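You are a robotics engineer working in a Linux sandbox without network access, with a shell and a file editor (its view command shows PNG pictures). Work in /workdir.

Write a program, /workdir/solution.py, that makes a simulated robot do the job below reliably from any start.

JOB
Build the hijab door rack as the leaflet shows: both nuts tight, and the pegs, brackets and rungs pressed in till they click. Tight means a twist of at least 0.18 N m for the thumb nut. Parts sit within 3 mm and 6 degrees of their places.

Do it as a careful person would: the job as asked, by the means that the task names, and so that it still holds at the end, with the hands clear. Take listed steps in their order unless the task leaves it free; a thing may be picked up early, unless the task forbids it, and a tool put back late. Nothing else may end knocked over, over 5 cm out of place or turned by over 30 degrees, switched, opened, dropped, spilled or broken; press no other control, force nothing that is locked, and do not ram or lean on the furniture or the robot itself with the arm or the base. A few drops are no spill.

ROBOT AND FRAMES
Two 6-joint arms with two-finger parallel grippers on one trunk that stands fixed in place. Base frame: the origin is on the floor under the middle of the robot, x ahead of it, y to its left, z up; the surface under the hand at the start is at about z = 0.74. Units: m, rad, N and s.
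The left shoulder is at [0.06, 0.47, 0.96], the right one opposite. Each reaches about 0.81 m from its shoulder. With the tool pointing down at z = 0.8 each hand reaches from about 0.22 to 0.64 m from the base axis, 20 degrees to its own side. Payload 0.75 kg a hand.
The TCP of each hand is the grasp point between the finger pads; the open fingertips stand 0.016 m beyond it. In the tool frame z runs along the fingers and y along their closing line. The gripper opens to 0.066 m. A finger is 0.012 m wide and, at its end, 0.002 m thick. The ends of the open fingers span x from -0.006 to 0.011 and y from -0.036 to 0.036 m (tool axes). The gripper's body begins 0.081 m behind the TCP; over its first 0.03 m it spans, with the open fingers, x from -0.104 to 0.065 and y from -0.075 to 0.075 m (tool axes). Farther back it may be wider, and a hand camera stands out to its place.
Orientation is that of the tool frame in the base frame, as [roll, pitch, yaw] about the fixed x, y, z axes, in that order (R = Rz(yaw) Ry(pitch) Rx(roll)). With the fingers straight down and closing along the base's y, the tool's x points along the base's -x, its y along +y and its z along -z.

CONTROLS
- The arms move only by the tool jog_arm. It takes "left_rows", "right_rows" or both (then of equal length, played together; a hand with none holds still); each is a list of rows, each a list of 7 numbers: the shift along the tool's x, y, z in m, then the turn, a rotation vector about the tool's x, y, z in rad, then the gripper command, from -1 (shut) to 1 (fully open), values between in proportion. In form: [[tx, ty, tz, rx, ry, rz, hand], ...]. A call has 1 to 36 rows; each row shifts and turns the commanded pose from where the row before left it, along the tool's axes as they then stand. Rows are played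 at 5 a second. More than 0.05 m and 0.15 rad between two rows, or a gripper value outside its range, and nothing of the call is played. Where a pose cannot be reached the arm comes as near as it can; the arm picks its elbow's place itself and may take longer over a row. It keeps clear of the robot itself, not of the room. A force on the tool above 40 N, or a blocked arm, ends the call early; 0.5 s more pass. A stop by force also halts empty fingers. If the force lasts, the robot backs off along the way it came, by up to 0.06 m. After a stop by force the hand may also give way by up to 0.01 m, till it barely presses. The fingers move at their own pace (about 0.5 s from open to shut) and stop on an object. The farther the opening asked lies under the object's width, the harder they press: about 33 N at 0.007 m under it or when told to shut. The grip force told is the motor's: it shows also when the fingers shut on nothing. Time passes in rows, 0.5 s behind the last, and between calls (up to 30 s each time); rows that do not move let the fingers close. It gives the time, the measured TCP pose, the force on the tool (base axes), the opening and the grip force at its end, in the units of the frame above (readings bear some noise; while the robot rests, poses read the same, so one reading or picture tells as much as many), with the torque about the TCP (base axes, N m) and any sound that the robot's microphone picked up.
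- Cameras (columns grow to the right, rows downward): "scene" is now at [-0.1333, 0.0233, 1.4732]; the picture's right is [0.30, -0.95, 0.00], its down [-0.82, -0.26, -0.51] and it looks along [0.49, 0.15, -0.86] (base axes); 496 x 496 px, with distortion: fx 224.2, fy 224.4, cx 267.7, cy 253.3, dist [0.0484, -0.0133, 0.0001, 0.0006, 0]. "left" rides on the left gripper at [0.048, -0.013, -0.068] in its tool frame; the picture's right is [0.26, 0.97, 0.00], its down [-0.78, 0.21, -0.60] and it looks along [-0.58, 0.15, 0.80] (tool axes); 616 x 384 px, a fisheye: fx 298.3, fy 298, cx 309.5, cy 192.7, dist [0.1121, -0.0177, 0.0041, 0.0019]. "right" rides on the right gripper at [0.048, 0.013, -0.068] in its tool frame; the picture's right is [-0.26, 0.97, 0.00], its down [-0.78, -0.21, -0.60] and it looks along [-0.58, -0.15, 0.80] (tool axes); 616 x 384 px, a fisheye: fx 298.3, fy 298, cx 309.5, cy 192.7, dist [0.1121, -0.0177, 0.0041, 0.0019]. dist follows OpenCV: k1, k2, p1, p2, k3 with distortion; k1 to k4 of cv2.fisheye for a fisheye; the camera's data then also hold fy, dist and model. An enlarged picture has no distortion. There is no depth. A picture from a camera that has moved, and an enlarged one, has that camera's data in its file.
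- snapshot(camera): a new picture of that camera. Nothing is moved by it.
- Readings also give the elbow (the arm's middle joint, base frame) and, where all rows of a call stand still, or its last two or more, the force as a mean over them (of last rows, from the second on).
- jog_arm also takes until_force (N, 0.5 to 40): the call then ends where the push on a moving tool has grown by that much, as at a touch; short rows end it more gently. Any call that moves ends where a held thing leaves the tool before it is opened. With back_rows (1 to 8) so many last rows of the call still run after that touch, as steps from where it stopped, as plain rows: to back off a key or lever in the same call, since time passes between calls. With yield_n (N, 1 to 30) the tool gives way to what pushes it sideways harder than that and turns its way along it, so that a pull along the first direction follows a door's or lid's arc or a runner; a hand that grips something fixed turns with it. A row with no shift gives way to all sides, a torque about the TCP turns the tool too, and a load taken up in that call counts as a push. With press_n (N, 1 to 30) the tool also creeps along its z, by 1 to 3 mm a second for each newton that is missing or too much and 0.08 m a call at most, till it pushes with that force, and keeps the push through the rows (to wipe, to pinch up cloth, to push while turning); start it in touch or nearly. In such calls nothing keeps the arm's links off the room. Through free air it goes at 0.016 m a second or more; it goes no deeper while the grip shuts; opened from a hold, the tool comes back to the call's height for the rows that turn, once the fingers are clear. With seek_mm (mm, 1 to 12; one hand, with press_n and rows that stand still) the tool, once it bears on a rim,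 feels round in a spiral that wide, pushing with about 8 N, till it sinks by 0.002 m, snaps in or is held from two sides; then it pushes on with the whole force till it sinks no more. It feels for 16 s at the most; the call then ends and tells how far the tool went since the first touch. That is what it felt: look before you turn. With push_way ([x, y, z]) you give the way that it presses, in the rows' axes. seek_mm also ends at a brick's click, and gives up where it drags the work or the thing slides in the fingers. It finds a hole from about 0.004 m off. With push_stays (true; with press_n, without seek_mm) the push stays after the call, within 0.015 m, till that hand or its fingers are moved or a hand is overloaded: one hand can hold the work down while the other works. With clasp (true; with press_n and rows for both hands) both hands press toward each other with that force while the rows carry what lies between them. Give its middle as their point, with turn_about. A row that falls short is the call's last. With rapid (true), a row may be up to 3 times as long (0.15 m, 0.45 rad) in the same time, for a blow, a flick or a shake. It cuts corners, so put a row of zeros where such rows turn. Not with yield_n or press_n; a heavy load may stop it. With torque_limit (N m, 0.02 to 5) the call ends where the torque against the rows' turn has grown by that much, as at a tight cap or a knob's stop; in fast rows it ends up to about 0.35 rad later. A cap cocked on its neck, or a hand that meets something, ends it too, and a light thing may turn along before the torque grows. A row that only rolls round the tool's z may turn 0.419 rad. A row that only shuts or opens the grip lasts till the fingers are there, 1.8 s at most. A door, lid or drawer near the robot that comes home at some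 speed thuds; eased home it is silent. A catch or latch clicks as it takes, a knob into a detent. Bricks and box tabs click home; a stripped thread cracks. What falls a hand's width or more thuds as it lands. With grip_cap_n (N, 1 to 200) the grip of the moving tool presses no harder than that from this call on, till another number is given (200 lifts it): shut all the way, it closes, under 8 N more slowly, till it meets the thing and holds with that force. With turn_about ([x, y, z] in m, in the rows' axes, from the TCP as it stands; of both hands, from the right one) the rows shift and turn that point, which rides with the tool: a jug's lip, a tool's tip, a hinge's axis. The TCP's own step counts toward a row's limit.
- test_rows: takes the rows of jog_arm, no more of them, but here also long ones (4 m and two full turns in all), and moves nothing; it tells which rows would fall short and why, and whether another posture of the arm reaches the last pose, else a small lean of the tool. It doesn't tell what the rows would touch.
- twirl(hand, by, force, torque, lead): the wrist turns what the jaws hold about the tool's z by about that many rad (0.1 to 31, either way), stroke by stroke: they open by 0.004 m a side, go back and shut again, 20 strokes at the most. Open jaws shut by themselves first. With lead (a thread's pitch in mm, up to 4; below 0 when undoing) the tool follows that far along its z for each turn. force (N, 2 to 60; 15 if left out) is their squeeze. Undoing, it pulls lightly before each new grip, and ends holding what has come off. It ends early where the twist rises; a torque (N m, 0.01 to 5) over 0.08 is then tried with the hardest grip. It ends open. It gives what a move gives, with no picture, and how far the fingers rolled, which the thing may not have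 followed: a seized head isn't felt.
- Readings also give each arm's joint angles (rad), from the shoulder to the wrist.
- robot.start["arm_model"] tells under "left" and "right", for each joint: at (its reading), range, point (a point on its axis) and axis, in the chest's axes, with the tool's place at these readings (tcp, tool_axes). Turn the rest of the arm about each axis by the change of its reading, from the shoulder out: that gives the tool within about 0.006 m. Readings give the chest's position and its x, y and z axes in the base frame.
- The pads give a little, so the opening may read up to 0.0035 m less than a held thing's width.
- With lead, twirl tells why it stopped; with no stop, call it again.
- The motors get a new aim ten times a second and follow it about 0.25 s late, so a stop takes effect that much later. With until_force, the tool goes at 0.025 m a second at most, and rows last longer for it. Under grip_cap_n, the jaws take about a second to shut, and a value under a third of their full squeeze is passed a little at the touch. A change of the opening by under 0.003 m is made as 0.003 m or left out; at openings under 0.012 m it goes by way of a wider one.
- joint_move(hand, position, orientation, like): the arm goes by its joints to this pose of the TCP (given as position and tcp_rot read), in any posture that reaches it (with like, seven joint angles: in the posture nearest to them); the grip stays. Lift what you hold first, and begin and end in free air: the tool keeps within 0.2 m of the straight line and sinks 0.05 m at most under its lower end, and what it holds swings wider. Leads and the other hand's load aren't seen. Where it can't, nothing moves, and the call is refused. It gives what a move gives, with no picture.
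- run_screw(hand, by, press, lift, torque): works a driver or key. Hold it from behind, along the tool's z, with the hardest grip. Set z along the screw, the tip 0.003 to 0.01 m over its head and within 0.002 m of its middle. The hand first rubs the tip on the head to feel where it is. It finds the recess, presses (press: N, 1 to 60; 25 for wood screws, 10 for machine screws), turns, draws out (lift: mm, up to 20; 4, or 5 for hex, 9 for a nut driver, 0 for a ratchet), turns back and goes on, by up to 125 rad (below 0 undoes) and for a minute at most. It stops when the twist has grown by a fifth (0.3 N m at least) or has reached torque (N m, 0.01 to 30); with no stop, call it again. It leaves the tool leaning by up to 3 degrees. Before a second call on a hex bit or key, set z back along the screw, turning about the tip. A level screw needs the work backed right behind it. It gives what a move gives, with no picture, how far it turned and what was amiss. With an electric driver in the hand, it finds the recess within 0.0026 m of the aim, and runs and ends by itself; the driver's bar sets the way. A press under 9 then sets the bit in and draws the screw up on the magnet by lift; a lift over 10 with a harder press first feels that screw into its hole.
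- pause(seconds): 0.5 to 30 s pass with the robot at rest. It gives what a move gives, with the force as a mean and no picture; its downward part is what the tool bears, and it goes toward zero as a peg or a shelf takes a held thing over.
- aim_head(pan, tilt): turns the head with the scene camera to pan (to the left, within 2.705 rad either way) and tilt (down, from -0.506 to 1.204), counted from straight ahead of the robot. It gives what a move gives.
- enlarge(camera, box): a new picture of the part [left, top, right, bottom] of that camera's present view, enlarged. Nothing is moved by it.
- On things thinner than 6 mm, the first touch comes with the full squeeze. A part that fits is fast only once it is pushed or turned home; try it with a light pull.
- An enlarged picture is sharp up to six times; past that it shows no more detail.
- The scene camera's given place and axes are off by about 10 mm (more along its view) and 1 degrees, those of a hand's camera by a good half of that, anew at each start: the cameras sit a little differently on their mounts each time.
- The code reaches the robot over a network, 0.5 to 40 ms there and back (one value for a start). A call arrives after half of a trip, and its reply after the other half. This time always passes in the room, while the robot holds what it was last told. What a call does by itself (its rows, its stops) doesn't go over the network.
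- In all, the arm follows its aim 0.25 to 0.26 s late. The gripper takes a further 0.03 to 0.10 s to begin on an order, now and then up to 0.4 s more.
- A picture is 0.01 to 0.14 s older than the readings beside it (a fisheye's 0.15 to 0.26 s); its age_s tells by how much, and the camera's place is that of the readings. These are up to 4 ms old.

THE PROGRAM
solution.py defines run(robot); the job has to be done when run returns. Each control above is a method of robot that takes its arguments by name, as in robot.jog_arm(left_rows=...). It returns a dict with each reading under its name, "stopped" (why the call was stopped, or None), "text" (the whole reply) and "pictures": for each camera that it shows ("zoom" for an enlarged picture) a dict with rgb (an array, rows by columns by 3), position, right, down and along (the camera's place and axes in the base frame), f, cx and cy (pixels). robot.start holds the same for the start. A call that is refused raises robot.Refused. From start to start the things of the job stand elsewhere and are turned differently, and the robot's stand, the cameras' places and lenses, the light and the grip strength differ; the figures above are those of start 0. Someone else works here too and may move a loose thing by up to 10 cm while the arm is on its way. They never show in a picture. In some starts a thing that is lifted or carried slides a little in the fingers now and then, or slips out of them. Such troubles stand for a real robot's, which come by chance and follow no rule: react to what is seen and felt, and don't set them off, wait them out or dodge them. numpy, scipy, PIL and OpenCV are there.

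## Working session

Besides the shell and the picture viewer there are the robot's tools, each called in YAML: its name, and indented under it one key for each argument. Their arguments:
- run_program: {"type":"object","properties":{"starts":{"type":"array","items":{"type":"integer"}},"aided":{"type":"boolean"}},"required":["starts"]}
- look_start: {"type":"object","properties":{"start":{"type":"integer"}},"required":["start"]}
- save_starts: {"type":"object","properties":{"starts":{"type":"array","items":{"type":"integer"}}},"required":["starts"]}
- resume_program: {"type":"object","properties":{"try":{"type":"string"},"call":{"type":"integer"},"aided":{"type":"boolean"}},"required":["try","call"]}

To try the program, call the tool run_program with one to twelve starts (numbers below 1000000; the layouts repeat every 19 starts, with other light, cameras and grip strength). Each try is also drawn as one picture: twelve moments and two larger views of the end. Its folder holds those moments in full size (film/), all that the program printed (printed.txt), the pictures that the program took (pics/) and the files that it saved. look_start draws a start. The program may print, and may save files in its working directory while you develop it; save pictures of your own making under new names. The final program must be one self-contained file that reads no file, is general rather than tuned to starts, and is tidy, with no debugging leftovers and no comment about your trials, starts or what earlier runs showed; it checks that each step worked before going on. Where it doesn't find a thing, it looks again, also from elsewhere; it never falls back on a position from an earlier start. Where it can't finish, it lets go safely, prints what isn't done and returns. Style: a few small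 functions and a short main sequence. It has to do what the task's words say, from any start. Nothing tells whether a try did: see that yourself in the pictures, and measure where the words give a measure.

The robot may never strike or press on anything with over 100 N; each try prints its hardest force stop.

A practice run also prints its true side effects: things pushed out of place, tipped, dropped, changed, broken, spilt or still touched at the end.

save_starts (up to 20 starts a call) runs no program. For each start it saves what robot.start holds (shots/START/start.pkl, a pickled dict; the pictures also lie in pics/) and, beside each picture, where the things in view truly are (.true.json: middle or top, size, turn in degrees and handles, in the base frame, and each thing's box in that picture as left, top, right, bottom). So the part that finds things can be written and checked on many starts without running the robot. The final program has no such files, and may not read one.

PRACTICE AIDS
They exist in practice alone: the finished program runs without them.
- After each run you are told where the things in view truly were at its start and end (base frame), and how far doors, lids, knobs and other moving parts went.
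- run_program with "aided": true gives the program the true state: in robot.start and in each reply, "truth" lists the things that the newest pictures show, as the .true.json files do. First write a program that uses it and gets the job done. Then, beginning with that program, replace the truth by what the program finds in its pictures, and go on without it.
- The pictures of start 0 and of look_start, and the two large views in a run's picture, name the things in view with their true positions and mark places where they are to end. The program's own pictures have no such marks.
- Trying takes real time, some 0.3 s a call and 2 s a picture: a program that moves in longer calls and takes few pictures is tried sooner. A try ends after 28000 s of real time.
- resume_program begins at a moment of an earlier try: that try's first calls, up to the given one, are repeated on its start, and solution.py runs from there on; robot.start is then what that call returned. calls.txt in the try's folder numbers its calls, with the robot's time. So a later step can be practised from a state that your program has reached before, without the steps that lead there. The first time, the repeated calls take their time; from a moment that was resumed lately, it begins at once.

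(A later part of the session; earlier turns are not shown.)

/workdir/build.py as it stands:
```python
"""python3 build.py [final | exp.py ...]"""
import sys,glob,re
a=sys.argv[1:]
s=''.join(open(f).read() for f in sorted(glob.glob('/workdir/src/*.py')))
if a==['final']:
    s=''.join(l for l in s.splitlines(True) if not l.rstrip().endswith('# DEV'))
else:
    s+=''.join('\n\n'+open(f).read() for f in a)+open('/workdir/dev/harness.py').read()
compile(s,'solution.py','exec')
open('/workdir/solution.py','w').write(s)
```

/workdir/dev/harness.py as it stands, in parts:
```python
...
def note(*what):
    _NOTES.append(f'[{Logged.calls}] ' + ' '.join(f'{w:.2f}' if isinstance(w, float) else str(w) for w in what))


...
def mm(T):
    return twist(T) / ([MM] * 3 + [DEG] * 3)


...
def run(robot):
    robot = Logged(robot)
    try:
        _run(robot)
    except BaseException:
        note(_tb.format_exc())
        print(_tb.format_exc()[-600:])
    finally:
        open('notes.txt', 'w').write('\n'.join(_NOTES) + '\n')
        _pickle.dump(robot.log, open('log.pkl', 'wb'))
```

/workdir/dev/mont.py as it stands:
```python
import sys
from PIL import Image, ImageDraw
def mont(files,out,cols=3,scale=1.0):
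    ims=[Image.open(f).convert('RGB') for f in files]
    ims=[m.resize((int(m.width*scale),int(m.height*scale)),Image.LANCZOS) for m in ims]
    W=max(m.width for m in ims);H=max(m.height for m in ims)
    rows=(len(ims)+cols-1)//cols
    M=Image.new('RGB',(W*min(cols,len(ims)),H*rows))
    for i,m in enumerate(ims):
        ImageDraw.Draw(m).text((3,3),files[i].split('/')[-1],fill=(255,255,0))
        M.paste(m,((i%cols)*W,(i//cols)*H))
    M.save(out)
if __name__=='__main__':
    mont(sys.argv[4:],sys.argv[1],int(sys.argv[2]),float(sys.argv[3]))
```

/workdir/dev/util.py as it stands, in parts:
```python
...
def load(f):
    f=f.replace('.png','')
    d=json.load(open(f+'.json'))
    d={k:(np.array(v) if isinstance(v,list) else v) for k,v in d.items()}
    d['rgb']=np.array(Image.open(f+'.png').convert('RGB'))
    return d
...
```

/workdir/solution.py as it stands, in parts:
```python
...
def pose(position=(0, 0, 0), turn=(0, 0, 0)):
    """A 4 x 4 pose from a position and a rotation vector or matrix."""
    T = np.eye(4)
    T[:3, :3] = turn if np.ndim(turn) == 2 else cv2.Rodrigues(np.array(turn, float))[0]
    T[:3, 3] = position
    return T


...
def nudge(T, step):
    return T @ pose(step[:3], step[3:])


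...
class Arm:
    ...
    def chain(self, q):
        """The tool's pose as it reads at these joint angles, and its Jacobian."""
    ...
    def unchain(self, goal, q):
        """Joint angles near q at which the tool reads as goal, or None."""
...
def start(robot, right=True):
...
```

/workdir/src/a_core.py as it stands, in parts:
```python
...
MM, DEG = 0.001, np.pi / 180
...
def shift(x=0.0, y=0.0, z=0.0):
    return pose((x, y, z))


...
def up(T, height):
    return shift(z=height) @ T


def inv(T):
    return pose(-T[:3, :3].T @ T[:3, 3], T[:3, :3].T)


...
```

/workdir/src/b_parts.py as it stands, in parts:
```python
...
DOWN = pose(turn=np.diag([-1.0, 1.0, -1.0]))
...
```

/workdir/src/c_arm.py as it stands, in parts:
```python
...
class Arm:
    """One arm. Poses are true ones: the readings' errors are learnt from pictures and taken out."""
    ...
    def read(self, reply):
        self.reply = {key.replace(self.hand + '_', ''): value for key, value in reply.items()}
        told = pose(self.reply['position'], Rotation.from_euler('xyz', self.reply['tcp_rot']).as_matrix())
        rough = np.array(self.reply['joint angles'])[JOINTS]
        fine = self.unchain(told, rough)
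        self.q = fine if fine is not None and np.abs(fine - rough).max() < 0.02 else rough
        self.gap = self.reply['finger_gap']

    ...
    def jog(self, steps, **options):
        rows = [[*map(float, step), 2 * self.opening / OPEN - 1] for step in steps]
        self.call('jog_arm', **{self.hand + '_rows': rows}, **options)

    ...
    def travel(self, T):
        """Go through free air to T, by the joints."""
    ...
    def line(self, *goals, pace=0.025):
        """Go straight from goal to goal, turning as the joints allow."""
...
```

run_program:
  starts: [6,18]
  aided: true

```text
start 6: the program ran to its end; ended at 198 s after 226 calls; force stops 0; side effects: rack peg1 is still touched; picture: runs/023_start6/film.png
truly, at the start (base frame, m): rack frame middle [0.464, 0.217, 0.755], turned -96.0 degrees; hanging plate middle [0.489, 0.575, 0.755], turned -94.0 degrees; hanging plate middle [0.587, 0.568, 0.755], turned -94.0 degrees; rung bracket middle [0.33, -0.185, 0.761], turned -101.0 degrees; rung bracket middle [0.377, -0.187, 0.761], turned -83.0 degrees; rung bracket middle [0.422, -0.176, 0.761], turned -104.0 degrees; rung bracket middle [0.499, -0.15, 0.761], turned -73.0 degrees; rung bracket middle [0.663, -0.085, 0.761], turned -87.0 degrees; rung bracket middle [0.621, -0.193, 0.761], turned -55.0 degrees; rung middle [0.438, -0.006, 0.759], turned 3.0 degrees; rung middle [0.44, -0.054, 0.759], turned 3.0 degrees; rung middle [0.442, -0.102, 0.759], turned 3.0 degrees; scarf peg middle [0.368, 0.442, 0.773], turned 93.0 degrees; scarf peg middle [0.422, 0.445, 0.773], turned 93.0 degrees; scarf peg middle [0.476, 0.448, 0.773], turned 93.0 degrees; scarf peg middle [0.53, 0.451, 0.773], turned 93.0 degrees
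truly, at the end (base frame, m): rack frame middle [0.361, 0.224, 0.755], turned -91.0 degrees; hanging plate middle [0.489, 0.575, 0.755], turned -94.0 degrees; rung bracket middle [0.33, -0.185, 0.761], turned -101.0 degrees; rung bracket middle [0.377, -0.187, 0.761], turned -83.0 degrees; rung bracket middle [0.422, -0.176, 0.761], turned -104.0 degrees; rung bracket middle [0.499, -0.15, 0.761], turned -73.0 degrees; rung bracket middle [0.663, -0.085, 0.761], turned -87.0 degrees; rung bracket middle [0.621, -0.193, 0.761], turned -55.0 degrees; rung middle [0.438, -0.006, 0.759], turned 3.0 degrees; rung middle [0.44, -0.054, 0.759], turned 3.0 degrees; rung middle [0.442, -0.102, 0.759], turned 3.0 degrees; scarf peg middle [0.467, 0.322, 0.774], turned 58.0 degrees; scarf peg middle [0.465, 0.123, 0.773], turned 59.0 degrees; scarf peg middle [0.473, 0.448, 0.773], turned 93.0 degrees; thumb nut middle [0.318, 0.528, 0.746], turned 96.0 degrees; thumb nut middle [0.4, 0.527, 0.746], turned 105.0 degrees
m', **{self.hand + '_rows': rows}, **options)
    ~~~~~~~~~^^^^^^^^^^^^^^^^^^^^^^^^^^^^^^^^^^^^^^^^^^^^^^^^^^^^^
  File "solution.py", line 512, in call
    self.read(getattr(self.robot, control)(**options))
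              ~~~~~~~~~~~~~~~~~~~~~~~~~~~~^^^^^^^^^^^
  File "solution.py", line 974, in call
    reply = getattr(self.robot, name)(**args)
           ~~~~~~~~~~~~^^
Refused: row 1 steps farther than a row can; nothing moved

start 18: the program ran to its end; ended at 207 s after 232 calls; force stops 0; side effects: rack frame is still touched; picture: runs/023_start18/film.png
truly, at the start (base frame, m): rack frame middle [0.427, 0.226, 0.755], turned -82.0 degrees; hanging plate middle [0.525, 0.58, 0.755], turned -101.0 degrees; hanging plate middle [0.621, 0.56, 0.755], turned -101.0 degrees; rung bracket middle [0.293, -0.174, 0.761], turned -110.0 degrees; rung bracket middle [0.503, -0.19, 0.761], turned -116.0 degrees; rung bracket middle [0.35, -0.156, 0.761], turned -122.0 degrees; rung bracket middle [0.474, -0.15, 0.761], turned -95.0 degrees; rung bracket middle [0.667, -0.04, 0.761], turned -67.0 degrees; rung bracket middle [0.672, -0.164, 0.761], turned -88.0 degrees; rung middle [0.445, -0.002, 0.759], turned 5.0 degrees; rung middle [0.449, -0.05, 0.759], turned 5.0 degrees; rung middle [0.453, -0.098, 0.759], turned 5.0 degrees; scarf peg middle [0.352, 0.453, 0.773], turned 91.0 degrees; scarf peg middle [0.406, 0.454, 0.773], turned 91.0 degrees; scarf peg middle [0.46, 0.455, 0.773], turned 91.0 degrees; scarf peg middle [0.514, 0.456, 0.773], turned 91.0 degrees
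truly, at the end (base frame, m): rack frame middle [0.364, 0.219, 0.755], turned -90.0 degrees; rung bracket middle [0.293, -0.174, 0.761], turned -110.0 degrees; rung bracket middle [0.503, -0.19, 0.761], turned -116.0 degrees; rung bracket middle [0.35, -0.156, 0.761], turned -122.0 degrees; rung bracket middle [0.474, -0.15, 0.761], turned -95.0 degrees; rung bracket middle [0.667, -0.04, 0.761], turned -67.0 degrees; rung bracket middle [0.672, -0.164, 0.761], turned -88.0 degrees; rung middle [0.445, -0.002, 0.759], turned 5.0 degrees; rung middle [0.449, -0.05, 0.759], turned 5.0 degrees; rung middle [0.453, -0.098, 0.759], turned 5.0 degrees; scarf peg middle [0.469, 0.32, 0.774], turned 62.0 degrees; scarf peg middle [0.448, 0.114, 0.759], turned 93.0 degrees; scarf peg middle [0.456, 0.455, 0.773], turned 91.0 degrees; thumb nut middle [0.318, 0.516, 0.746], turned 72.0 degrees; thumb nut middle [0.411, 0.554, 0.746], turned 112.0 degrees; rung rest middle [0.449, -0.05, 0.75], turned -85.0 degrees
m', **{self.hand + '_rows': rows}, **options)
    ~~~~~~~~~^^^^^^^^^^^^^^^^^^^^^^^^^^^^^^^^^^^^^^^^^^^^^^^^^^^^^
  File "solution.py", line 512, in call
    self.read(getattr(self.robot, control)(**options))
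              ~~~~~~~~~~~~~~~~~~~~~~~~~~~~^^^^^^^^^^^
  File "solution.py", line 974, in call
    reply = getattr(self.robot, name)(**args)
           ~~~~~~~~~~~~^^
Refused: row 1 steps farther than a row can; nothing moved
```

```bash
cd /workdir && sed -i 's/print(_tb.format_exc()\[-600:\])/print(_tb.format_exc()[-90:])/' dev/harness.py; for s in 6 18; do grep -v "learn\|  File\|~~\|^    \|settle\|sight" runs/023_start$s/notes.txt | cut -c1-130 | tail -n +3 | awk '{ if ($2=="step") printf " (%s %s %s)", $3 $4, $5,$6; else printf "\n%s", $0}' | sed 's/  */ /g'; done
```

```text
[61] see peg 0.62 144 [-2.29 -0.53 0.5 0.12 -0.47 2.82]
[63] at grasp [ 0.05 0.01 -0.09 0.16 0.04 -0.22]
[64] gap 19.50 20.00 33.20 [ 0.01 0.2 0.3 0.04 -0.07 -0.22]
[68] see peg_held 0.74 168 [-0.29 0.1 -0.24 -0.1 0.41 -1.19]
[68] frame 0.94 553 [-0.41 0.14 0.23 -0.04 -0.06 -0.1 ]
[69] hover [-0.35 -0.19 13.32 0.01 -0.23 -0.07] [1.5, -0.7, 1.8] 19.50 73.20
[70] lowered 1 [-0.14 0. 10.93 -0.01 -0.23 -0.19] [0.4, -0.9, 1.4] 19.50 73.90
[71] lowered -1 [-0.35 -0.18 9.53 -0.01 -0.29 -0.21] [0.3, -0.4, 3.1] 19.50 74.70
[72] lowered -3 [-0.3 0.06 8.54 0.1 -0.28 -0.21] [-0.8, -1.0, 5.1] 19.50 75.40
[73] lowered -5 [ 0.37 0.1 7.85 0.1 -0.28 -0.21] [-1.4, 0.1, 6.6] 19.50 76.10
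[74] lowered -7 [ 0.34 0.09 6.13 0.09 -0.4 -0.23] [-1.6, 0.9, 7.7] 19.50 76.80
[76] see peg_in 0.75 163 [-0.3 0.07 -0.17 -0.02 0.59 -3.66]
[80] frame 0.88 535 [-0.05 0.49 0.23 0.03 0. 0.07]
[80] see peg_on 0.72 147 [-0.09 -0.16 2.44 0.15 0.11 -1.72]
[80] lies [-0.09 -0.16 6.44 0.15 0.11 -1.72]
[84] touch [-1.01 0.23 -1.64] [-0.2, -0.3, 7.0] 809.97
[85] press 8 [2.3, 0.0, 8.2] [-0.95 0.13 0.4 ] 809.58
[86] press 13 [0.8, -0.9, 9.7] [-0.31 -0.41 0.47] 809.11
[87] press 18 [1.0, 0.2, 14.2] [-0.22 -0.6 0.99] 808.12
[88] >> jog_arm None ['heard: snap']
[88] press 23 [0.1, 0.5, 16.6] [ 1.11 -0.28 4.26] 803.86
[92] frame 0.90 532 [-0.04 -0.32 -0.33 0.02 0.05 -0.09]
[92] see peg_home 0.77 117 [-0.43 -0.33 1.78 0.33 -1.73 1. ]
[97] see peg 0.56 147 [-2.28 -0.36 -0.06 -0.26 -0.5 -0.79]
[100] at grasp [-0.43 -0.7 1.29 0.16 0.06 0.22]
[101] gap 19.50 20.00 33.00 [-0.42 -0.61 1.78 0.16 0.07 0.22]
[105] see peg_held 0.72 175 [-0.55 0.96 0.28 0.94 0.43 1.52]
[105] frame 0.86 411 [ 0.48 0.31 0.29 -0.04 0.1 0.06]
[119] try 1.5 0 [ 2.58 -0.27 10.69 0.16 -0.2 -0.48] [1.2, -1.5, 0.4] 19.50 117.60 ([2.19 0.03 10.21) ([2.13 0.11 9.71) ([2.2 -0.2 9.21) ([2.53 0.21 8.71)
[126] frame 0.90 488 [-1.37 -0.97 0.42 -0.02 0.05 -0.05]
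[133] try -1.5 0 [-0.82 0.75 10.73 0.23 -0.13 -0.45] [0.7, -0.8, 2.5] 19.50 127.70 ([-0.180.75 10.6 0.23) ([0.99 0.97 10.38) ([1.39 1.03 10.36) ([2.83 0.84 10.52)
[140] frame 0.89 545 [-0.46 -0.03 -0.05 -0.02 -0.01 -0.04]
[147] try 0 1.5 [ 0.14 2.51 10.69 -0.5 -0.04 0.66] [1.2, -1.0, 3.3] 19.50 137.60 ([0.14 2.51 10.69) ([1.74 2.45 10.63) ([2.29 2.46 10.52) ([3.78 2.36 10.46)
[154] frame 0.88 544 [ 0.22 0.08 0.24 -0.06 0.01 -0.02]
[161] try 0 -1.5 [-0.54 -0.66 14.56 0.47 0.18 -0.1 ] [-1.5, 1.6, 1.3] 19.50 147.40 ([0.35 -0.94 14.44) ([1.67 -1.22 14.29) ([1.27 -1.58 11.2) ([2.18 -1.66 10.17)
[168] frame 0.89 546 [ 0.23 -0.33 0.02 -0.01 0. 0.09]
[175] try -2.5 0 [-4.9 0.71 10.84 0.04 0.48 -0.24] [2.0, -2.8, -0.7] 19.50 157.40 ([-3.890.77 11. 0.04) ([-3.480.74 10.9 0.04) ([-2.060.57 10.86 -0.02) ([-1.930.69 10.74 -0.02)
[182] frame 0.89 563 [-0.24 0.01 -0.11 0.05 0.04 -0.01]
[188] try 0 2.5 [-0.36 2.86 12.37 -0.01 0.11 -0.05] [-1.7, 2.0, -1.7] 19.50 166.70 ([1.38 2.66 12.43) ([2.53 2.35 12.18) ([3.64 2.08 12.16) ([4.02 2.14 12.14)
[195] frame 0.88 519 [ 0.14 0.14 -0.23 -0. -0.04 -0.02]
[198] see peg_held 0.58 175 [-7.06 0.25 0.5 0.12 10.36 -0.76]
[198] frame 0.86 386 [ 0.17 -0.04 0.1 0.03 0.1 0.03]
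[205] hover [-0.45 -0.19 11.49 0.03 0.01 0.18] [1.4, -0.4, 1.4] 19.50 180.90
[206] lowered 1 [ 0.16 -0.39 11.36 -0.03 -0.22 0.15] [0.1, -0.5, 1.9] 19.50 181.60
[207] lowered -1 [ 0.79 -0.42 10.05 -0.03 -0.28 0.14] [0.4, 0.1, 2.1] 19.50 182.30
[208] lowered -3 [ 0.55 -0.24 9.15 -0.03 -0.27 0.14] [-0.3, 0.8, 3.8] 19.50 183.00
[209] lowered -5 [ 0.78 -0.31 8.05 -0.03 -0.39 0.12] [-0.2, 0.9, 5.9] 19.50 183.80
[210] lowered -7 [ 1.66 -0.46 7.44 -0.03 -0.5 0.12] [-1.5, 1.3, 6.7] 19.50 184.50
[212] see peg_in 0.74 176 [-1.82 -0.03 0.31 0.04 2.12 -2.66]
[216] frame 0.84 417 [ 0.08 -0.53 0. -0.02 -0.01 -0.05]
[216] see peg_on 0.64 161 [ 0.15 0.11 4.09 0.2 1.48 -1. ]
[216] lies [ 0.14 0.12 8.09 0.2 1.48 -1. ]
[221] touch [-0.37 1.89 -2.88] [1.9, -1.3, 4.6] 811.15
[222] press 8 [2.0, -2.2, 6.9] [1.12 0.46 0.91] 810.23
[223] press 13 [1.5, -2.7, 10.4] [ 0.98 -0.49 0.86] 809.38
[224] press 18 [-0.7, -0.7, 16.1] [ 1.35 -0.51 1.39] 807.98
[225] >> jog_arm None ['heard: snap']
[225] press 23 [-2.2, 1.7, 18.0] [ 1.91 -0.85 3.95] 804.03
[225] REFUSED jog_arm row 1 steps farther than a row can; nothing moved
[225] Traceback (most recent call last):
Refused: row 1 steps farther than a row can; nothing moved

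[61] see peg 0.71 143 [-0.44 -0.16 0.41 -0.06 -0.07 -0.62]
[63] at grasp [-0.86 -0.54 -0.01 -0.08 -0.04 0.25]
[64] gap 19.60 20.00 29.20 [-0.66 -0.46 0.48 -0.08 -0.15 0.25]
[68] see peg_held 0.75 167 [ 0.03 0.5 -0.58 0.66 -0.17 -1.12]
[68] frame 0.95 463 [-0.31 0.14 -0.06 -0.02 -0.01 -0.01]
[73] hover [ 0.45 -0.25 12.77 -0.18 -0.12 0.3 ] [-2.1, -0.3, -0.5] 19.60 77.70
[74] lowered 1 [ 0.81 -0.12 12.06 -0.18 -0.23 0.29] [-1.7, 1.2, 0.9] 19.60 78.50
[75] lowered -1 [ 1.3 0.03 10.96 -0.18 -0.23 0.29] [-2.8, 0.7, 1.9] 19.60 79.20
[76] lowered -3 [ 1.95 -0.15 9.45 -0.18 -0.35 0.28] [-0.5, 0.4, 4.0] 19.60 80.00
[77] lowered -5 [ 1.87 -0.21 8.96 -0.18 -0.35 0.28] [-0.9, 0.7, 5.1] 19.60 80.80
[78] lowered -7 [ 2.82 -0.01 8.04 -0.18 -0.52 0.27] [-1.3, 0.3, 6.2] 19.60 81.50
[80] see peg_in 0.75 168 [-2.2 -0.05 -0.31 -0.15 3.24 -1.38]
[84] frame 0.88 457 [ 0.04 -0.01 0.26 -0.02 -0.05 0.01]
[84] see peg_on 0.76 141 [ 0.69 -0.05 3.65 -0.16 2.5 2.26]
[84] lies [ 0.69 -0.05 7.65 -0.16 2.5 2.26]
[91] touch [-0.92 -0.77 -2.32] [-2.6, 1.9, 6.9] 810.35
[92] press 8 [1.5, 0.7, 6.1] [-1.14 -0.65 0.11] 810.24
[93] press 13 [-1.4, 0.9, 7.8] [-0.46 -0.47 0.29] 809.95
[94] press 18 [0.1, -0.8, 13.1] [ 0.02 -1.09 1.19] 808.76
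[95] >> jog_arm None ['heard: snap']
[95] press 23 [0.8, 0.2, 17.1] [ 2.44 -1.02 4.97] 803.79
[99] frame 0.91 446 [ 0.09 -0.05 0.01 -0.02 0.01 -0.04]
[99] see peg_home 0.82 113 [-0.08 0.03 1.7 -0.08 -0.29 0.31]
[104] see peg 0.63 143 [-2.43 -0.35 0.09 -0.39 0.2 -0.01]
[106] at grasp [ 0.39 -0.16 0.19 -0.26 -0.1 -0.18]
[107] gap 19.60 20.00 28.80 [ 1.55 -0.41 1.03 0.15 0.24 -0.13]
[111] see peg_held 0.69 170 [-0.36 0.73 -0.24 0.77 -0.23 1. ]
[111] frame 0.89 413 [0.29 0.14 0.15 0.01 0.1 0.07]
[125] try 1.5 0 [ 2.21 0.56 13.48 0.06 -0.02 0.06] [-7.1, 3.6, 0.6] 19.60 125.20 ([2.3 0.59 11.68) ([3.66 -1.07 11.13) ([4.11 -1.22 11.12) ([5.48 -1.18 11.02)
[132] frame 0.92 458 [-0.05 -0.15 0.21 -0.02 0.06 0.07]
[134] try -1.5 0 [-1.52 0.2 13.28 -0.11 0.06 0.02] [-0.3, 0.9, 1.2] 19.60 131.70 ([-1.82-0.18 12.18 -0.11) ([-1.81-0.25 10.88 -0.11) ([-1.59-0.24 10.88 -0.11) ([-0.15-0.44 10.57 -0.11)
[141] frame 0.92 562 [-0.23 -0.04 0.08 -0.03 0.05 -0.08]
[148] try 0 1.5 [-1.91 1.81 12.6 0.16 0.47 -0.17] [-1.0, 1.3, 0.9] 19.60 142.00 ([-1.461.91 11.5 0.15) ([-0.541.78 10.99 0.1) ([-0.451.83 10.79 0.1) ([0.24 1.69 10.68)
[155] frame 0.92 535 [ 0.12 -0.03 -0.04 0. 0. 0.06]
[162] try 0 -1.5 [-2.47 -1.23 13.45 0.26 0.57 -0.11] [-1.5, 0.7, -0.6] 19.60 152.30 ([-1.76-1.53 13.35 0.26) ([-0.07-1.28 13.25 0.26) ([0.39 -1.31 13.14) ([2.22 -1.72 13.23)
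[169] frame 0.92 554 [ 0.29 0.11 -0.16 -0.01 -0.05 -0.02]
[176] try -2.5 0 [-3.63 0.21 14.03 0.31 0.19 -0.23] [-1.3, 1.2, 0.5] 19.60 162.50 ([-3.680.28 12.23 0.31) ([-3.390.3 10.95 0.42) ([-3.320.24 10.84 0.31) ([-1.680.59 10.83 0.31)
[183] frame 0.92 556 [-0.51 0.08 0.11 0.01 0.05 -0. ]
[189] try 0 2.5 [-0.18 2.88 12.15 -0.01 -0.16 -0.24] [0.1, -1.8, 0.8] 19.60 171.90 ([-0.042.83 10.65 -0.01) ([0.04 2.88 10.65) ([1.38 2.78 10.65) ([3.08 2.48 10.44)
[196] frame 0.92 521 [ 0.4 -0.14 0.04 -0.01 -0.01 0.04]
[199] see peg_held 0.70 168 [-5.59 -0.31 0.63 -0.49 7.8 0.44]
[199] frame 0.90 345 [ 0.01 0.21 -0.05 0.02 0.06 -0.05]
[206] hover [ 1.61 0.69 12.61 0.18 -0.23 -0.15] [1.3, -1.2, -1.1] 19.60 186.40
[207] lowered 1 [ 3.33 0.32 12.81 0.06 -0.75 -0.07] [1.9, -1.6, 0.0] 19.60 187.10
[208] lowered -1 [ 2.26 0.5 11.22 0.18 -0.34 -0.16] [-1.5, 1.0, 2.6] 19.60 187.90
[209] lowered -3 [ 2.98 0.69 11.12 0.18 -0.51 -0.16] [0.9, -0.3, 5.6] 19.60 188.60
[210] lowered -5 [ 3.87 0.47 11.13 0.18 -0.74 -0.11] [-0.3, -1.0, 6.3] 19.60 189.30
[211] lowered -7 [ 4.78 0.54 11.13 0.18 -0.91 -0.18] [-0.2, 0.6, 8.7] 19.60 190.10
[213] see peg_in 0.77 168 [-2.06 0.07 0.21 0.07 2.85 -0.13]
[217] frame 0.88 402 [ 0.31 -0.54 0.16 -0.05 -0.05 0.09]
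[217] see peg_on 0.31 136 [-0.9 -1.12 -1.57 0.17 -4.25 2.41]
[217] lies [-0.92 -1.12 2.43 0.17 -4.25 2.41]
[227] touch [-0.73 -0.11 0.91] [-0.3, -0.3, 1.9] 807.27
[228] press 8 [-0.4, 0.5, 0.7] [ 2.74 -3.31 11.02] 796.26
[229] press 13 [0.9, -1.3, 2.5] [ 5.26 -5.22 17.23] 779.02
[230] press 18 [1.6, -1.5, 1.8] [ 8.08 -7.5 23.32] 755.70
[231] press 23 [-7.2, 6.3, 33.1] [ 6.18 -6.33 1.64] 754.06
[231] REFUSED jog_arm row 1 steps farther than a row can; nothing moved
[231] Traceback (most recent call last):
Refused: row 1 steps farther than a row can; nothing moved
```

```bash
cd /workdir
cat > dev/e10.py <<'E'
def run(robot):
    a = Arm(robot, 'left')
    T = shift(.46, .2, .9) @ DOWN
    e = np.eye(6)
    for mode, rows in dict(zero=[e[0] * 0] * 12, x03=[e[0] * .0003] * 12 + [-e[0] * .0003] * 8, x01=[e[0] * .0001] * 20, y03=[e[1] * .0003] * 12 + [-e[1] * .0003] * 8, z03=[e[2] * .0003] * 12 + [-e[2] * .0003] * 8,
                           ry=[e[4] * .001] * 20, xalt=[e[0] * .0003, -e[0] * .0003] * 8).items():
        a.travel(up(T, .02)); a.line(T)
        q0, T0 = a.q.copy(), a.tool
        out = []
        for row in rows:
            a.jog([row])
            out.append(np.r_[(a.q - q0)[[0, 1, 2, 3, 4]] / DEG, mm(inv(T0) @ a.tool)[:3]])
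        note(mode, '\n', np.array(out).T)
E
python3 build.py dev/ecommon.py dev/e10.py
```

```text
(no output)
```

run_program:
  starts: [1]

```text
start 1: the program ran to its end; ended at 105 s after 142 calls; force stops 0; side effects: none; picture: runs/024_start1/film.png
truly, at the start (base frame, m): rack frame middle [0.461, 0.211, 0.755], turned -89.0 degrees; hanging plate middle [0.466, 0.555, 0.755], turned -93.0 degrees; hanging plate middle [0.564, 0.549, 0.755], turned -93.0 degrees; rung bracket middle [0.307, -0.131, 0.761], turned -65.0 degrees; rung bracket middle [0.453, -0.204, 0.761], turned -71.0 degrees; rung bracket middle [0.513, -0.188, 0.761], turned -54.0 degrees; rung bracket middle [0.457, -0.157, 0.761], turned -98.0 degrees; rung bracket middle [0.59, -0.182, 0.761], turned -78.0 degrees; rung bracket middle [0.576, -0.132, 0.761], turned -87.0 degrees; rung middle [0.462, 0.008, 0.759], turned -1.0 degrees; rung middle [0.461, -0.04, 0.759], turned -1.0 degrees; rung middle [0.46, -0.088, 0.759], turned -1.0 degrees; scarf peg middle [0.397, 0.435, 0.773], turned 91.0 degrees; scarf peg middle [0.451, 0.436, 0.773], turned 91.0 degrees; scarf peg middle [0.505, 0.436, 0.773], turned 91.0 degrees; scarf peg middle [0.559, 0.437, 0.773], turned 91.0 degrees
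truly, at the end (base frame, m): rack frame middle [0.461, 0.211, 0.755], turned -89.0 degrees; hanging plate middle [0.466, 0.555, 0.755], turned -93.0 degrees; hanging plate middle [0.564, 0.549, 0.755], turned -93.0 degrees; rung bracket middle [0.307, -0.131, 0.761], turned -65.0 degrees; rung bracket middle [0.453, -0.204, 0.761], turned -71.0 degrees; rung bracket middle [0.513, -0.188, 0.761], turned -54.0 degrees; rung bracket middle [0.457, -0.157, 0.761], turned -98.0 degrees; rung bracket middle [0.59, -0.182, 0.761], turned -78.0 degrees; rung bracket middle [0.576, -0.132, 0.761], turned -87.0 degrees; rung middle [0.462, 0.008, 0.759], turned -1.0 degrees; rung middle [0.461, -0.04, 0.759], turned -1.0 degrees; rung middle [0.46, -0.088, 0.759], turned -1.0 degrees; scarf peg middle [0.397, 0.435, 0.773], turned 91.0 degrees; scarf peg middle [0.451, 0.436, 0.773], turned 91.0 degrees; scarf peg middle [0.505, 0.436, 0.773], turned 91.0 degrees; scarf peg middle [0.559, 0.437, 0.773], turned 91.0 degrees
```

```bash
cd /workdir && cat runs/024_start1/notes.txt | sed 's/ 0\./ ./g; s/-0\./-./g; s/  */ /g'
```

```text
[14] zero 
 [[ .02 .02 .02 . .01 .05 .06 .06 .06 .02 .02 .02]
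 [ .09 .08 .07 .12 .12 .17 .16 .17 .15 .17 .19 .19]
 [-. .04 .11 .03 .13 .06 .1 .12 .17 .16 .15 .15]
 [-.04 -.04 -.04 .03 .03 -.07 -.07 -.07 -.07 -.07 -.04 -.04]
 [ .08 .04 -.01 .1 .02 .1 .07 .04 . -. .04 .02]
 [ .3 .4 .5 .6 .8 .8 .9 .9 1. .8 .9 .9 ]
 [ .2 .2 .3 .3 .3 .3 .3 .3 .4 .6 .6 .6 ]
 [ .7 .9 1.1 1.2 1.6 1.7 1.8 2. 2.1 2.2 2.3 2.4 ]]
[36] x03 
 [[-.07 -.03 -.02 -.02 -.03 -.02 -.02 -.01 -.05 -.04 -.01 -.02 -.01 . .04 .05 .08 .08 .08 .09]
 [ .16 .19 .34 .35 .39 .39 .39 .39 .38 .37 .38 .4 .39 .36 .4 .42 .39 .41 .41 .42]
 [-.03 -.06 -.01 -.01 -.05 -.03 -.02 .01 .27 .3 .3 .4 .44 .5 .43 .41 .56 .51 .51 .49]
 [ .13 .03 .11 .11 .15 .11 .11 .11 .11 .11 .06 .13 .13 .13 .02 .02 .02 .02 .02 .02]
 [ .06 .13 .15 .14 .19 .13 .11 .08 .04 .02 .04 .02 -.01 -.05 .13 .13 .01 .05 .05 .05]
 [ .11 .21 .81 .81 .81 .71 .71 .81 1.62 1.72 1.82 2.32 2.42 2.62 2.82 2.82 3.23 3.13 3.13 3.12]
 [ .3 .3 .3 .3 .3 .2 .2 .2 1.1 1.1 1.1 1.2 1.2 1.2 1.4 1.3 1.3 1.2 1.2 1.1 ]
 [ 1.2 1.3 2.8 2.9 3. 3.1 3.2 3.3 4.49 4.59 4.69 5.29 5.39 5.49 5.49 5.49 5.99 5.89 5.89 5.89]]
[58] x01 
 [[ .03 .03 .03 . -.01 -. .01 .01 . -.02 -.03 -.04 -.03 -.04 -.03 -. .01 -.03 -.03 -.03]
 [ .03 .12 .12 .07 .07 .06 .13 .11 .1 .17 .15 .12 .11 .11 .1 .14 .17 .23 .21 .21]
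 [ .07 . .01 .17 .21 .24 .22 .28 .34 .24 .3 .3 .33 .36 .4 .36 .37 .28 .34 .35]
 [ . .01 .01 .01 .01 .01 -.06 -.06 -.06 .01 .01 .01 .01 .01 .01 -.09 -.09 -.02 -.02 -.02]
 [-.1 .01 -. -.1 -.14 -.17 -.11 -.14 -.19 -.07 -.1 -.08 -.11 -.13 -.16 -.1 -.14 -.01 -.04 -.06]
 [ .2 .3 .3 .5 .5 .6 .7 .8 .9 .9 1. 1. 1.1 1.1 1.2 1.2 1.2 1.2 1.3 1.3 ]
 [-.2 -.1 -.1 .3 .4 .4 .6 .7 .8 .8 .9 1. 1. 1.1 1.1 1.2 1.1 1.2 1.3 1.3 ]
 [ .6 1. 1.1 1.4 1.6 1.7 2.2 2.3 2.5 2.6 2.7 2.5 2.6 2.7 2.8 3. 3.3 3.3 3.4 3.5 ]]
[80] y03 
 [[-.02 -.02 -.06 -.05 -.04 -.06 -.12 -.13 -.16 -.17 -.18 -.26 -.26 -.26 -.27 -.28 -.28 -.29 -.29 -.28]
 [ .09 .08 .12 .09 .09 .07 .1 .09 .12 .1 .09 .05 .16 .14 .13 .12 .11 .1 .05 .06]
 [ .28 .35 .41 .52 .7 .82 .84 .87 .95 1.01 1.03 1.2 1.05 1.1 1.12 1.14 1.18 1.2 1.29 1.27]
 [ .01 .01 .08 .01 -.02 .01 .01 .01 .03 .03 .03 .03 -.01 -.01 -.01 -.01 -.01 -.01 -.01 -.01]
 [-.24 -.29 -.31 -.48 -.49 -.56 -.6 -.62 -.6 -.64 -.66 -.79 -.58 -.61 -.62 -.64 -.67 -.67 -.71 -.7 ]
 [ .5 .6 .8 .7 1.4 1.7 1.4 1.4 1.7 1.8 1.8 1.7 1.7 1.8 1.8 1.8 1.9 1.9 2.1 2.1 ]
 [ .5 .6 .9 .9 1.4 1.7 2.1 2.2 2.7 2.8 2.9 3.7 3.8 3.9 4. 4.1 4.1 4.2 4.4 4.3 ]
 [ 2.2 2.4 3.1 3.4 4.2 4.7 5. 5.1 5.7 5.8 5.9 6.4 6.5 6.6 6.6 6.7 6.8 6.8 6.8 6.8 ]]
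[102] z03 
 [[ . .02 .05 .02 .03 .04 .07 .09 .08 .09 .06 .11 .09 .1 .1 .1 .11 .09 .14 .13]
 [ .18 .18 .24 .23 .22 .22 .29 .31 .42 .41 .42 .45 .49 .48 .48 .46 .45 .51 .54 .52]
 [ .18 .2 .11 .4 .45 .49 .4 .37 .47 .51 .54 .5 .41 .45 .49 .55 .58 .57 .53 .58]
 [ . -.03 -.1 -.03 -.03 -.03 -.1 -.1 -.1 -.1 -.03 -.13 -.1 -.1 -.1 -.1 -.1 -.03 -.13 -.13]
 [-.15 -.22 -.08 -.47 -.51 -.55 -.42 -.4 -.62 -.65 -.8 -.73 -.63 -.66 -.7 -.74 -.76 -.71 -.64 -.68]
 [ .49 .39 .49 .59 .69 .79 .89 .89 .79 .89 .59 .69 .59 .69 .79 .89 .99 1.19 1.29 1.39]
 [ .3 .2 .2 .3 .3 .3 .31 .11 .11 .11 -.09 -.09 -.09 -.09 -.09 .01 .01 .01 .01 .11]
 [ 2.4 2.5 2.6 3.9 4.1 4.3 4.4 4.4 5.9 6. 6.2 6.3 6.2 6.3 6.5 6.6 6.7 7.1 7.2 7.3 ]]
[124] ry 
 [[-.01 .03 .03 .04 .02 -.01 -. .02 .03 .03 .02 .02 .02 .02 .02 .01 .01 .01 .04 .04]
 [ .25 .28 .29 .28 .25 .29 .29 .35 .34 .34 .36 .52 .56 .57 .59 .61 .61 .61 .58 .6 ]
 [ .27 .23 .24 .28 .43 .38 .42 .36 .4 .4 .38 .47 .44 .41 .36 .33 .33 .33 .35 .31]
 [ . -.1 -.1 -.1 -.1 -.03 -.03 .57 .57 .57 .57 .56 .56 .56 .56 .56 .56 .56 .72 .72]
 [-.31 -.24 -.25 -.3 -.4 -.3 -.34 -.11 -.14 -.14 -.14 .3 .31 .32 .35 .36 .36 .36 .61 .63]
 [ .39 .49 .49 .59 .79 .89 .99 2.69 2.79 2.79 2.69 4.49 4.39 4.29 4.19 4.09 4.09 4.09 5.29 5.19]
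 [ .39 .39 .39 .39 .69 .79 .79 -.7 -.7 -.7 -.7 .6 .5 .5 .4 .4 .4 .4 .3 .2 ]
 [ 3.4 3.5 3.6 3.8 4.2 4.3 4.5 4.7 4.8 4.8 4.9 6.71 6.81 6.81 6.71 6.71 6.71 6.71 6.51 6.51]]
[142] xalt 
 [[-.06 -.06 -.06 -.02 -.02 -.02 -.04 -.04 -.03 -.03 -.03 -.03 .02 .01 .05 .05]
 [ .03 .04 .03 .08 .06 .06 .06 .05 .04 .04 .12 .12 .13 .13 .16 .14]
 [ .33 .35 .47 .41 .47 .51 .8 .87 .9 .91 .8 .8 .87 .89 .86 .91]
 [ .07 .07 .07 -.03 -.03 -.03 .02 .02 .02 .02 .04 .04 .04 .04 -.06 -.06]
 [-.27 -.3 -.41 -.33 -.38 -.41 -.53 -.58 -.61 -.62 -.46 -.46 -.54 -.56 -.49 -.53]
 [ .5 .5 .7 .7 .8 .9 1.8 1.89 1.99 1.99 2.09 2.09 2.4 2.4 2.5 2.59]
 [ .7 .7 .8 .8 .9 .9 1.5 1.6 1.6 1.6 1.6 1.6 1.3 1.4 1.4 1.5 ]
 [ 1.9 2.1 2.6 2.7 2.9 3. 4.5 4.7 4.8 4.9 5. 5. 5.4 5.5 5.6 5.7 ]]
```

```bash
cd /workdir && cat > dev/k3.py <<'E'
import sys,pickle,re
exec(open('/workdir/solution.py').read().split('_run = run')[0])
class Rb: pass
r=Rb(); r.start=pickle.load(open(f'/workdir/shots/1/start.pkl','rb'))
def series(run,a,b):
    log=pickle.load(open(f'/workdir/runs/{run}_start1/log.pkl','rb'))
    h='left'; A=Arm(r,h); cmd=None; D=[]
    for n,name,args,rep in log:
        if name=='joint_move': cmd=pose(args['position'],Rotation.from_euler('xyz',args['orientation']).as_matrix())
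        else:
            for row in args[h+'_rows']: cmd=nudge(cmd,np.array(row[:6]))
        if a<=n<=b:
            A.read(rep); lead=A.unchain(cmd,A.q); J=A.chain(A.q)[1]
            w=np.r_[rep[h+'_contact_force'],rep[h+'_ft_torque']]
            D.append((lead/DEG,A.q/DEG,J.T@w))
    return np.array(D)
f=lambda v:' '.join(f'{x:5.2f}' for x in v)
for run,a,b,js in (('022',2,17,(1,2,4)),('022',87,102,(1,2,3,4)),('024',104,124,(1,3,4))):
    D=series(run,a,b); print(run,a)
    for j in js:
        print(j,'cmd',f(D[:,0,j]-D[0,0,j])); print('  q  ',f(D[:,1,j]-D[0,0,j])); print('  tau',f(D[:,2,j]))
E
python3 dev/k3.py
```

```text
022 2
1 cmd  0.00 -0.00 -0.00 -0.00 -0.00 -0.00 -0.00 -0.00 -0.00 -0.00 -0.00 -0.00 -0.00 -0.00 -0.00 -0.00
  q    0.16  0.29  0.29  0.72  0.73  0.73  0.73  0.85  0.83  0.85  0.85  0.83  0.88  0.88  0.88  0.89
  tau -0.34 -0.85 -1.12  0.01 -0.32  0.06 -0.01  0.86 -0.12 -0.28  0.40  0.11 -0.48  0.27  0.16  0.20
2 cmd  0.00  0.00  0.00  0.00  0.00  0.00  0.00  0.00  0.00  0.00  0.00  0.00  0.00  0.00  0.00  0.00
  q    0.33  0.30  0.35  0.34  0.35  0.35  0.35  0.31  0.36  0.31  0.31  0.38  0.30  0.30  0.30  0.23
  tau -0.37 -0.61 -0.94  1.05  0.24  0.39  0.33  2.29  0.71  0.61  0.78  0.22  0.08  0.48  0.55  0.93
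4 cmd  0.00  0.12  0.24  0.36  0.48  0.60  0.72  0.84  0.96  0.84  0.72  0.60  0.48  0.36  0.24  0.12
  q   -0.03 -0.01 -0.05  0.64  0.62  0.62  0.62  1.24  1.22  1.24  1.24  0.79  0.89  0.89  0.89  0.51
  tau -0.10 -0.05 -0.18  0.76  0.34  0.25  0.26  1.36  0.58  0.60  0.44  0.17  0.32  0.28  0.38  0.63
022 87
1 cmd  0.00 -0.00 -0.00 -0.00 -0.00 -0.00 -0.00 -0.00 -0.00 -0.00 -0.00 -0.00 -0.00 -0.00 -0.00 -0.00
  q    0.01  0.10  0.15  0.52  0.54  0.51  0.53  0.65  0.68  0.70  0.71  0.86  0.87  0.87  0.86  0.77
  tau -0.75 -0.79 -0.14  0.35 -0.14  0.77  0.32  0.06  0.55  0.32  0.01 -0.27 -0.43 -0.57 -0.40 -0.42
2 cmd  0.00  0.00  0.00  0.00  0.00  0.00  0.00  0.00  0.00  0.00  0.00  0.00  0.00  0.00  0.00  0.00
  q    0.81  1.04  1.05  0.91  0.86  0.88  0.86  0.62  0.58  0.55  0.55  0.27  0.28  0.28  0.31  0.50
  tau -0.64 -0.23  0.56  1.46  1.13  1.59  0.94  1.04  1.32  1.13  0.66 -0.17 -0.17 -0.25  0.02 -0.57
3 cmd  0.00  0.12  0.24  0.36  0.48  0.60  0.72  0.84  0.96  0.84  0.72  0.60  0.48  0.36  0.24  0.12
  q   -0.10 -0.03 -0.02  0.55  0.55  0.48  0.48  0.66  0.66  0.66  0.71  0.67  0.67  0.67  0.67 -0.07
  tau -0.06  0.06 -0.00  0.05 -0.06 -0.04  0.09  0.09 -0.08 -0.21 -0.02  0.03 -0.02  0.02  0.14 -0.14
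4 cmd  0.00 -0.00 -0.00 -0.00 -0.00 -0.00 -0.00 -0.00 -0.00 -0.00 -0.00 -0.00 -0.00 -0.00 -0.00 -0.00
  q   -0.30 -0.53 -0.44 -0.08 -0.04 -0.13 -0.12  0.21  0.23  0.24  0.20  0.28  0.27  0.27  0.24 -0.08
  tau -0.11  0.24  0.45  0.92  0.92  0.88  0.57  0.81  0.81  0.75  0.53  0.04  0.13  0.06  0.17 -0.21
024 104
1 cmd  0.00  0.03  0.06  0.10  0.13  0.16  0.19  0.22  0.26  0.29  0.32  0.35  0.38  0.42  0.45  0.48  0.51  0.55  0.58  0.61  0.64
  q    0.46  0.70  0.74  0.74  0.74  0.70  0.75  0.74  0.80  0.79  0.79  0.82  0.98  1.01  1.03  1.05  1.07  1.07  1.07  1.03  1.06
  tau -0.74 -0.68 -0.82 -0.40 -0.51 -0.49 -0.71 -0.29 -0.50  0.25 -0.14 -0.16  0.27  0.53  0.47  0.66  0.13 -0.29 -0.03  0.15  0.11
3 cmd  0.00  0.03  0.07  0.10  0.14  0.17  0.20  0.24  0.27  0.30  0.34  0.37  0.40  0.44  0.47  0.50  0.54  0.57  0.60  0.63  0.67
  q   -0.03 -0.03 -0.13 -0.13 -0.13 -0.13 -0.06 -0.06  0.54  0.54  0.54  0.54  0.52  0.52  0.52  0.52  0.52  0.52  0.52  0.69  0.69
  tau  0.01  0.11  0.03 -0.16  0.10  0.01  0.22 -0.24 -0.02 -0.06  0.11 -0.02 -0.01 -0.11  0.07  0.12  0.07  0.03 -0.07  0.06  0.14
4 cmd  0.00  0.07  0.14  0.21  0.28  0.35  0.42  0.49  0.56  0.63  0.70  0.77  0.84  0.91  0.98  1.05  1.12  1.19  1.26  1.33  1.40
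  q    0.57  0.27  0.34  0.32  0.28  0.17  0.27  0.23  0.46  0.44  0.44  0.43  0.88  0.88  0.89  0.93  0.94  0.94  0.94  1.19  1.21
  tau  0.04  0.20  0.22  0.21 -0.02 -0.31 -0.20 -0.15  0.52  0.16  0.46  0.57  1.06  1.26  1.08  1.20  0.78  0.34  0.31  1.04  0.93
```

```bash
cd /workdir
python3 -c "
import pickle,glob
seen={}
for f in glob.glob('runs/02*/log.pkl'):
    for n,name,a,rep in pickle.load(open(f,'rb')):
        for t in rep.get('truth') or []: seen.setdefault(t['name'],t)
for k,t in seen.items(): print(k,t['size'],t['foot_top_z'],t['centre'],{x:t[x] for x in t if x not in ('name','size','foot_top_z','centre','yaw','tilt','box')})
"; ls runs/023_start18/pics | tail -4; python3 dev/mont.py /tmp/m.jpg 2 0.7 runs/023_start18/v0217_peg_on.jpg runs/023_start18/v0199_peg_held.jpg
```

```text
rack frame [0.328, 0.27, 0.03] [0.74, 0.77] [0.461, 0.211, 0.755] {}
hanging plate [0.024, 0.066, 0.004] [0.753, 0.757] [0.466, 0.555, 0.755] {}
rung bracket [0.016, 0.026, 0.042] [0.74, 0.782] [0.307, -0.131, 0.761] {}
rung [0.344, 0.018, 0.018] [0.75, 0.768] [0.462, 0.008, 0.759] {}
scarf peg [0.021, 0.021, 0.061] [0.743, 0.804] [0.397, 0.435, 0.773] {}
242_left.json
242_left.png
247_left.json
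247_left.png
```

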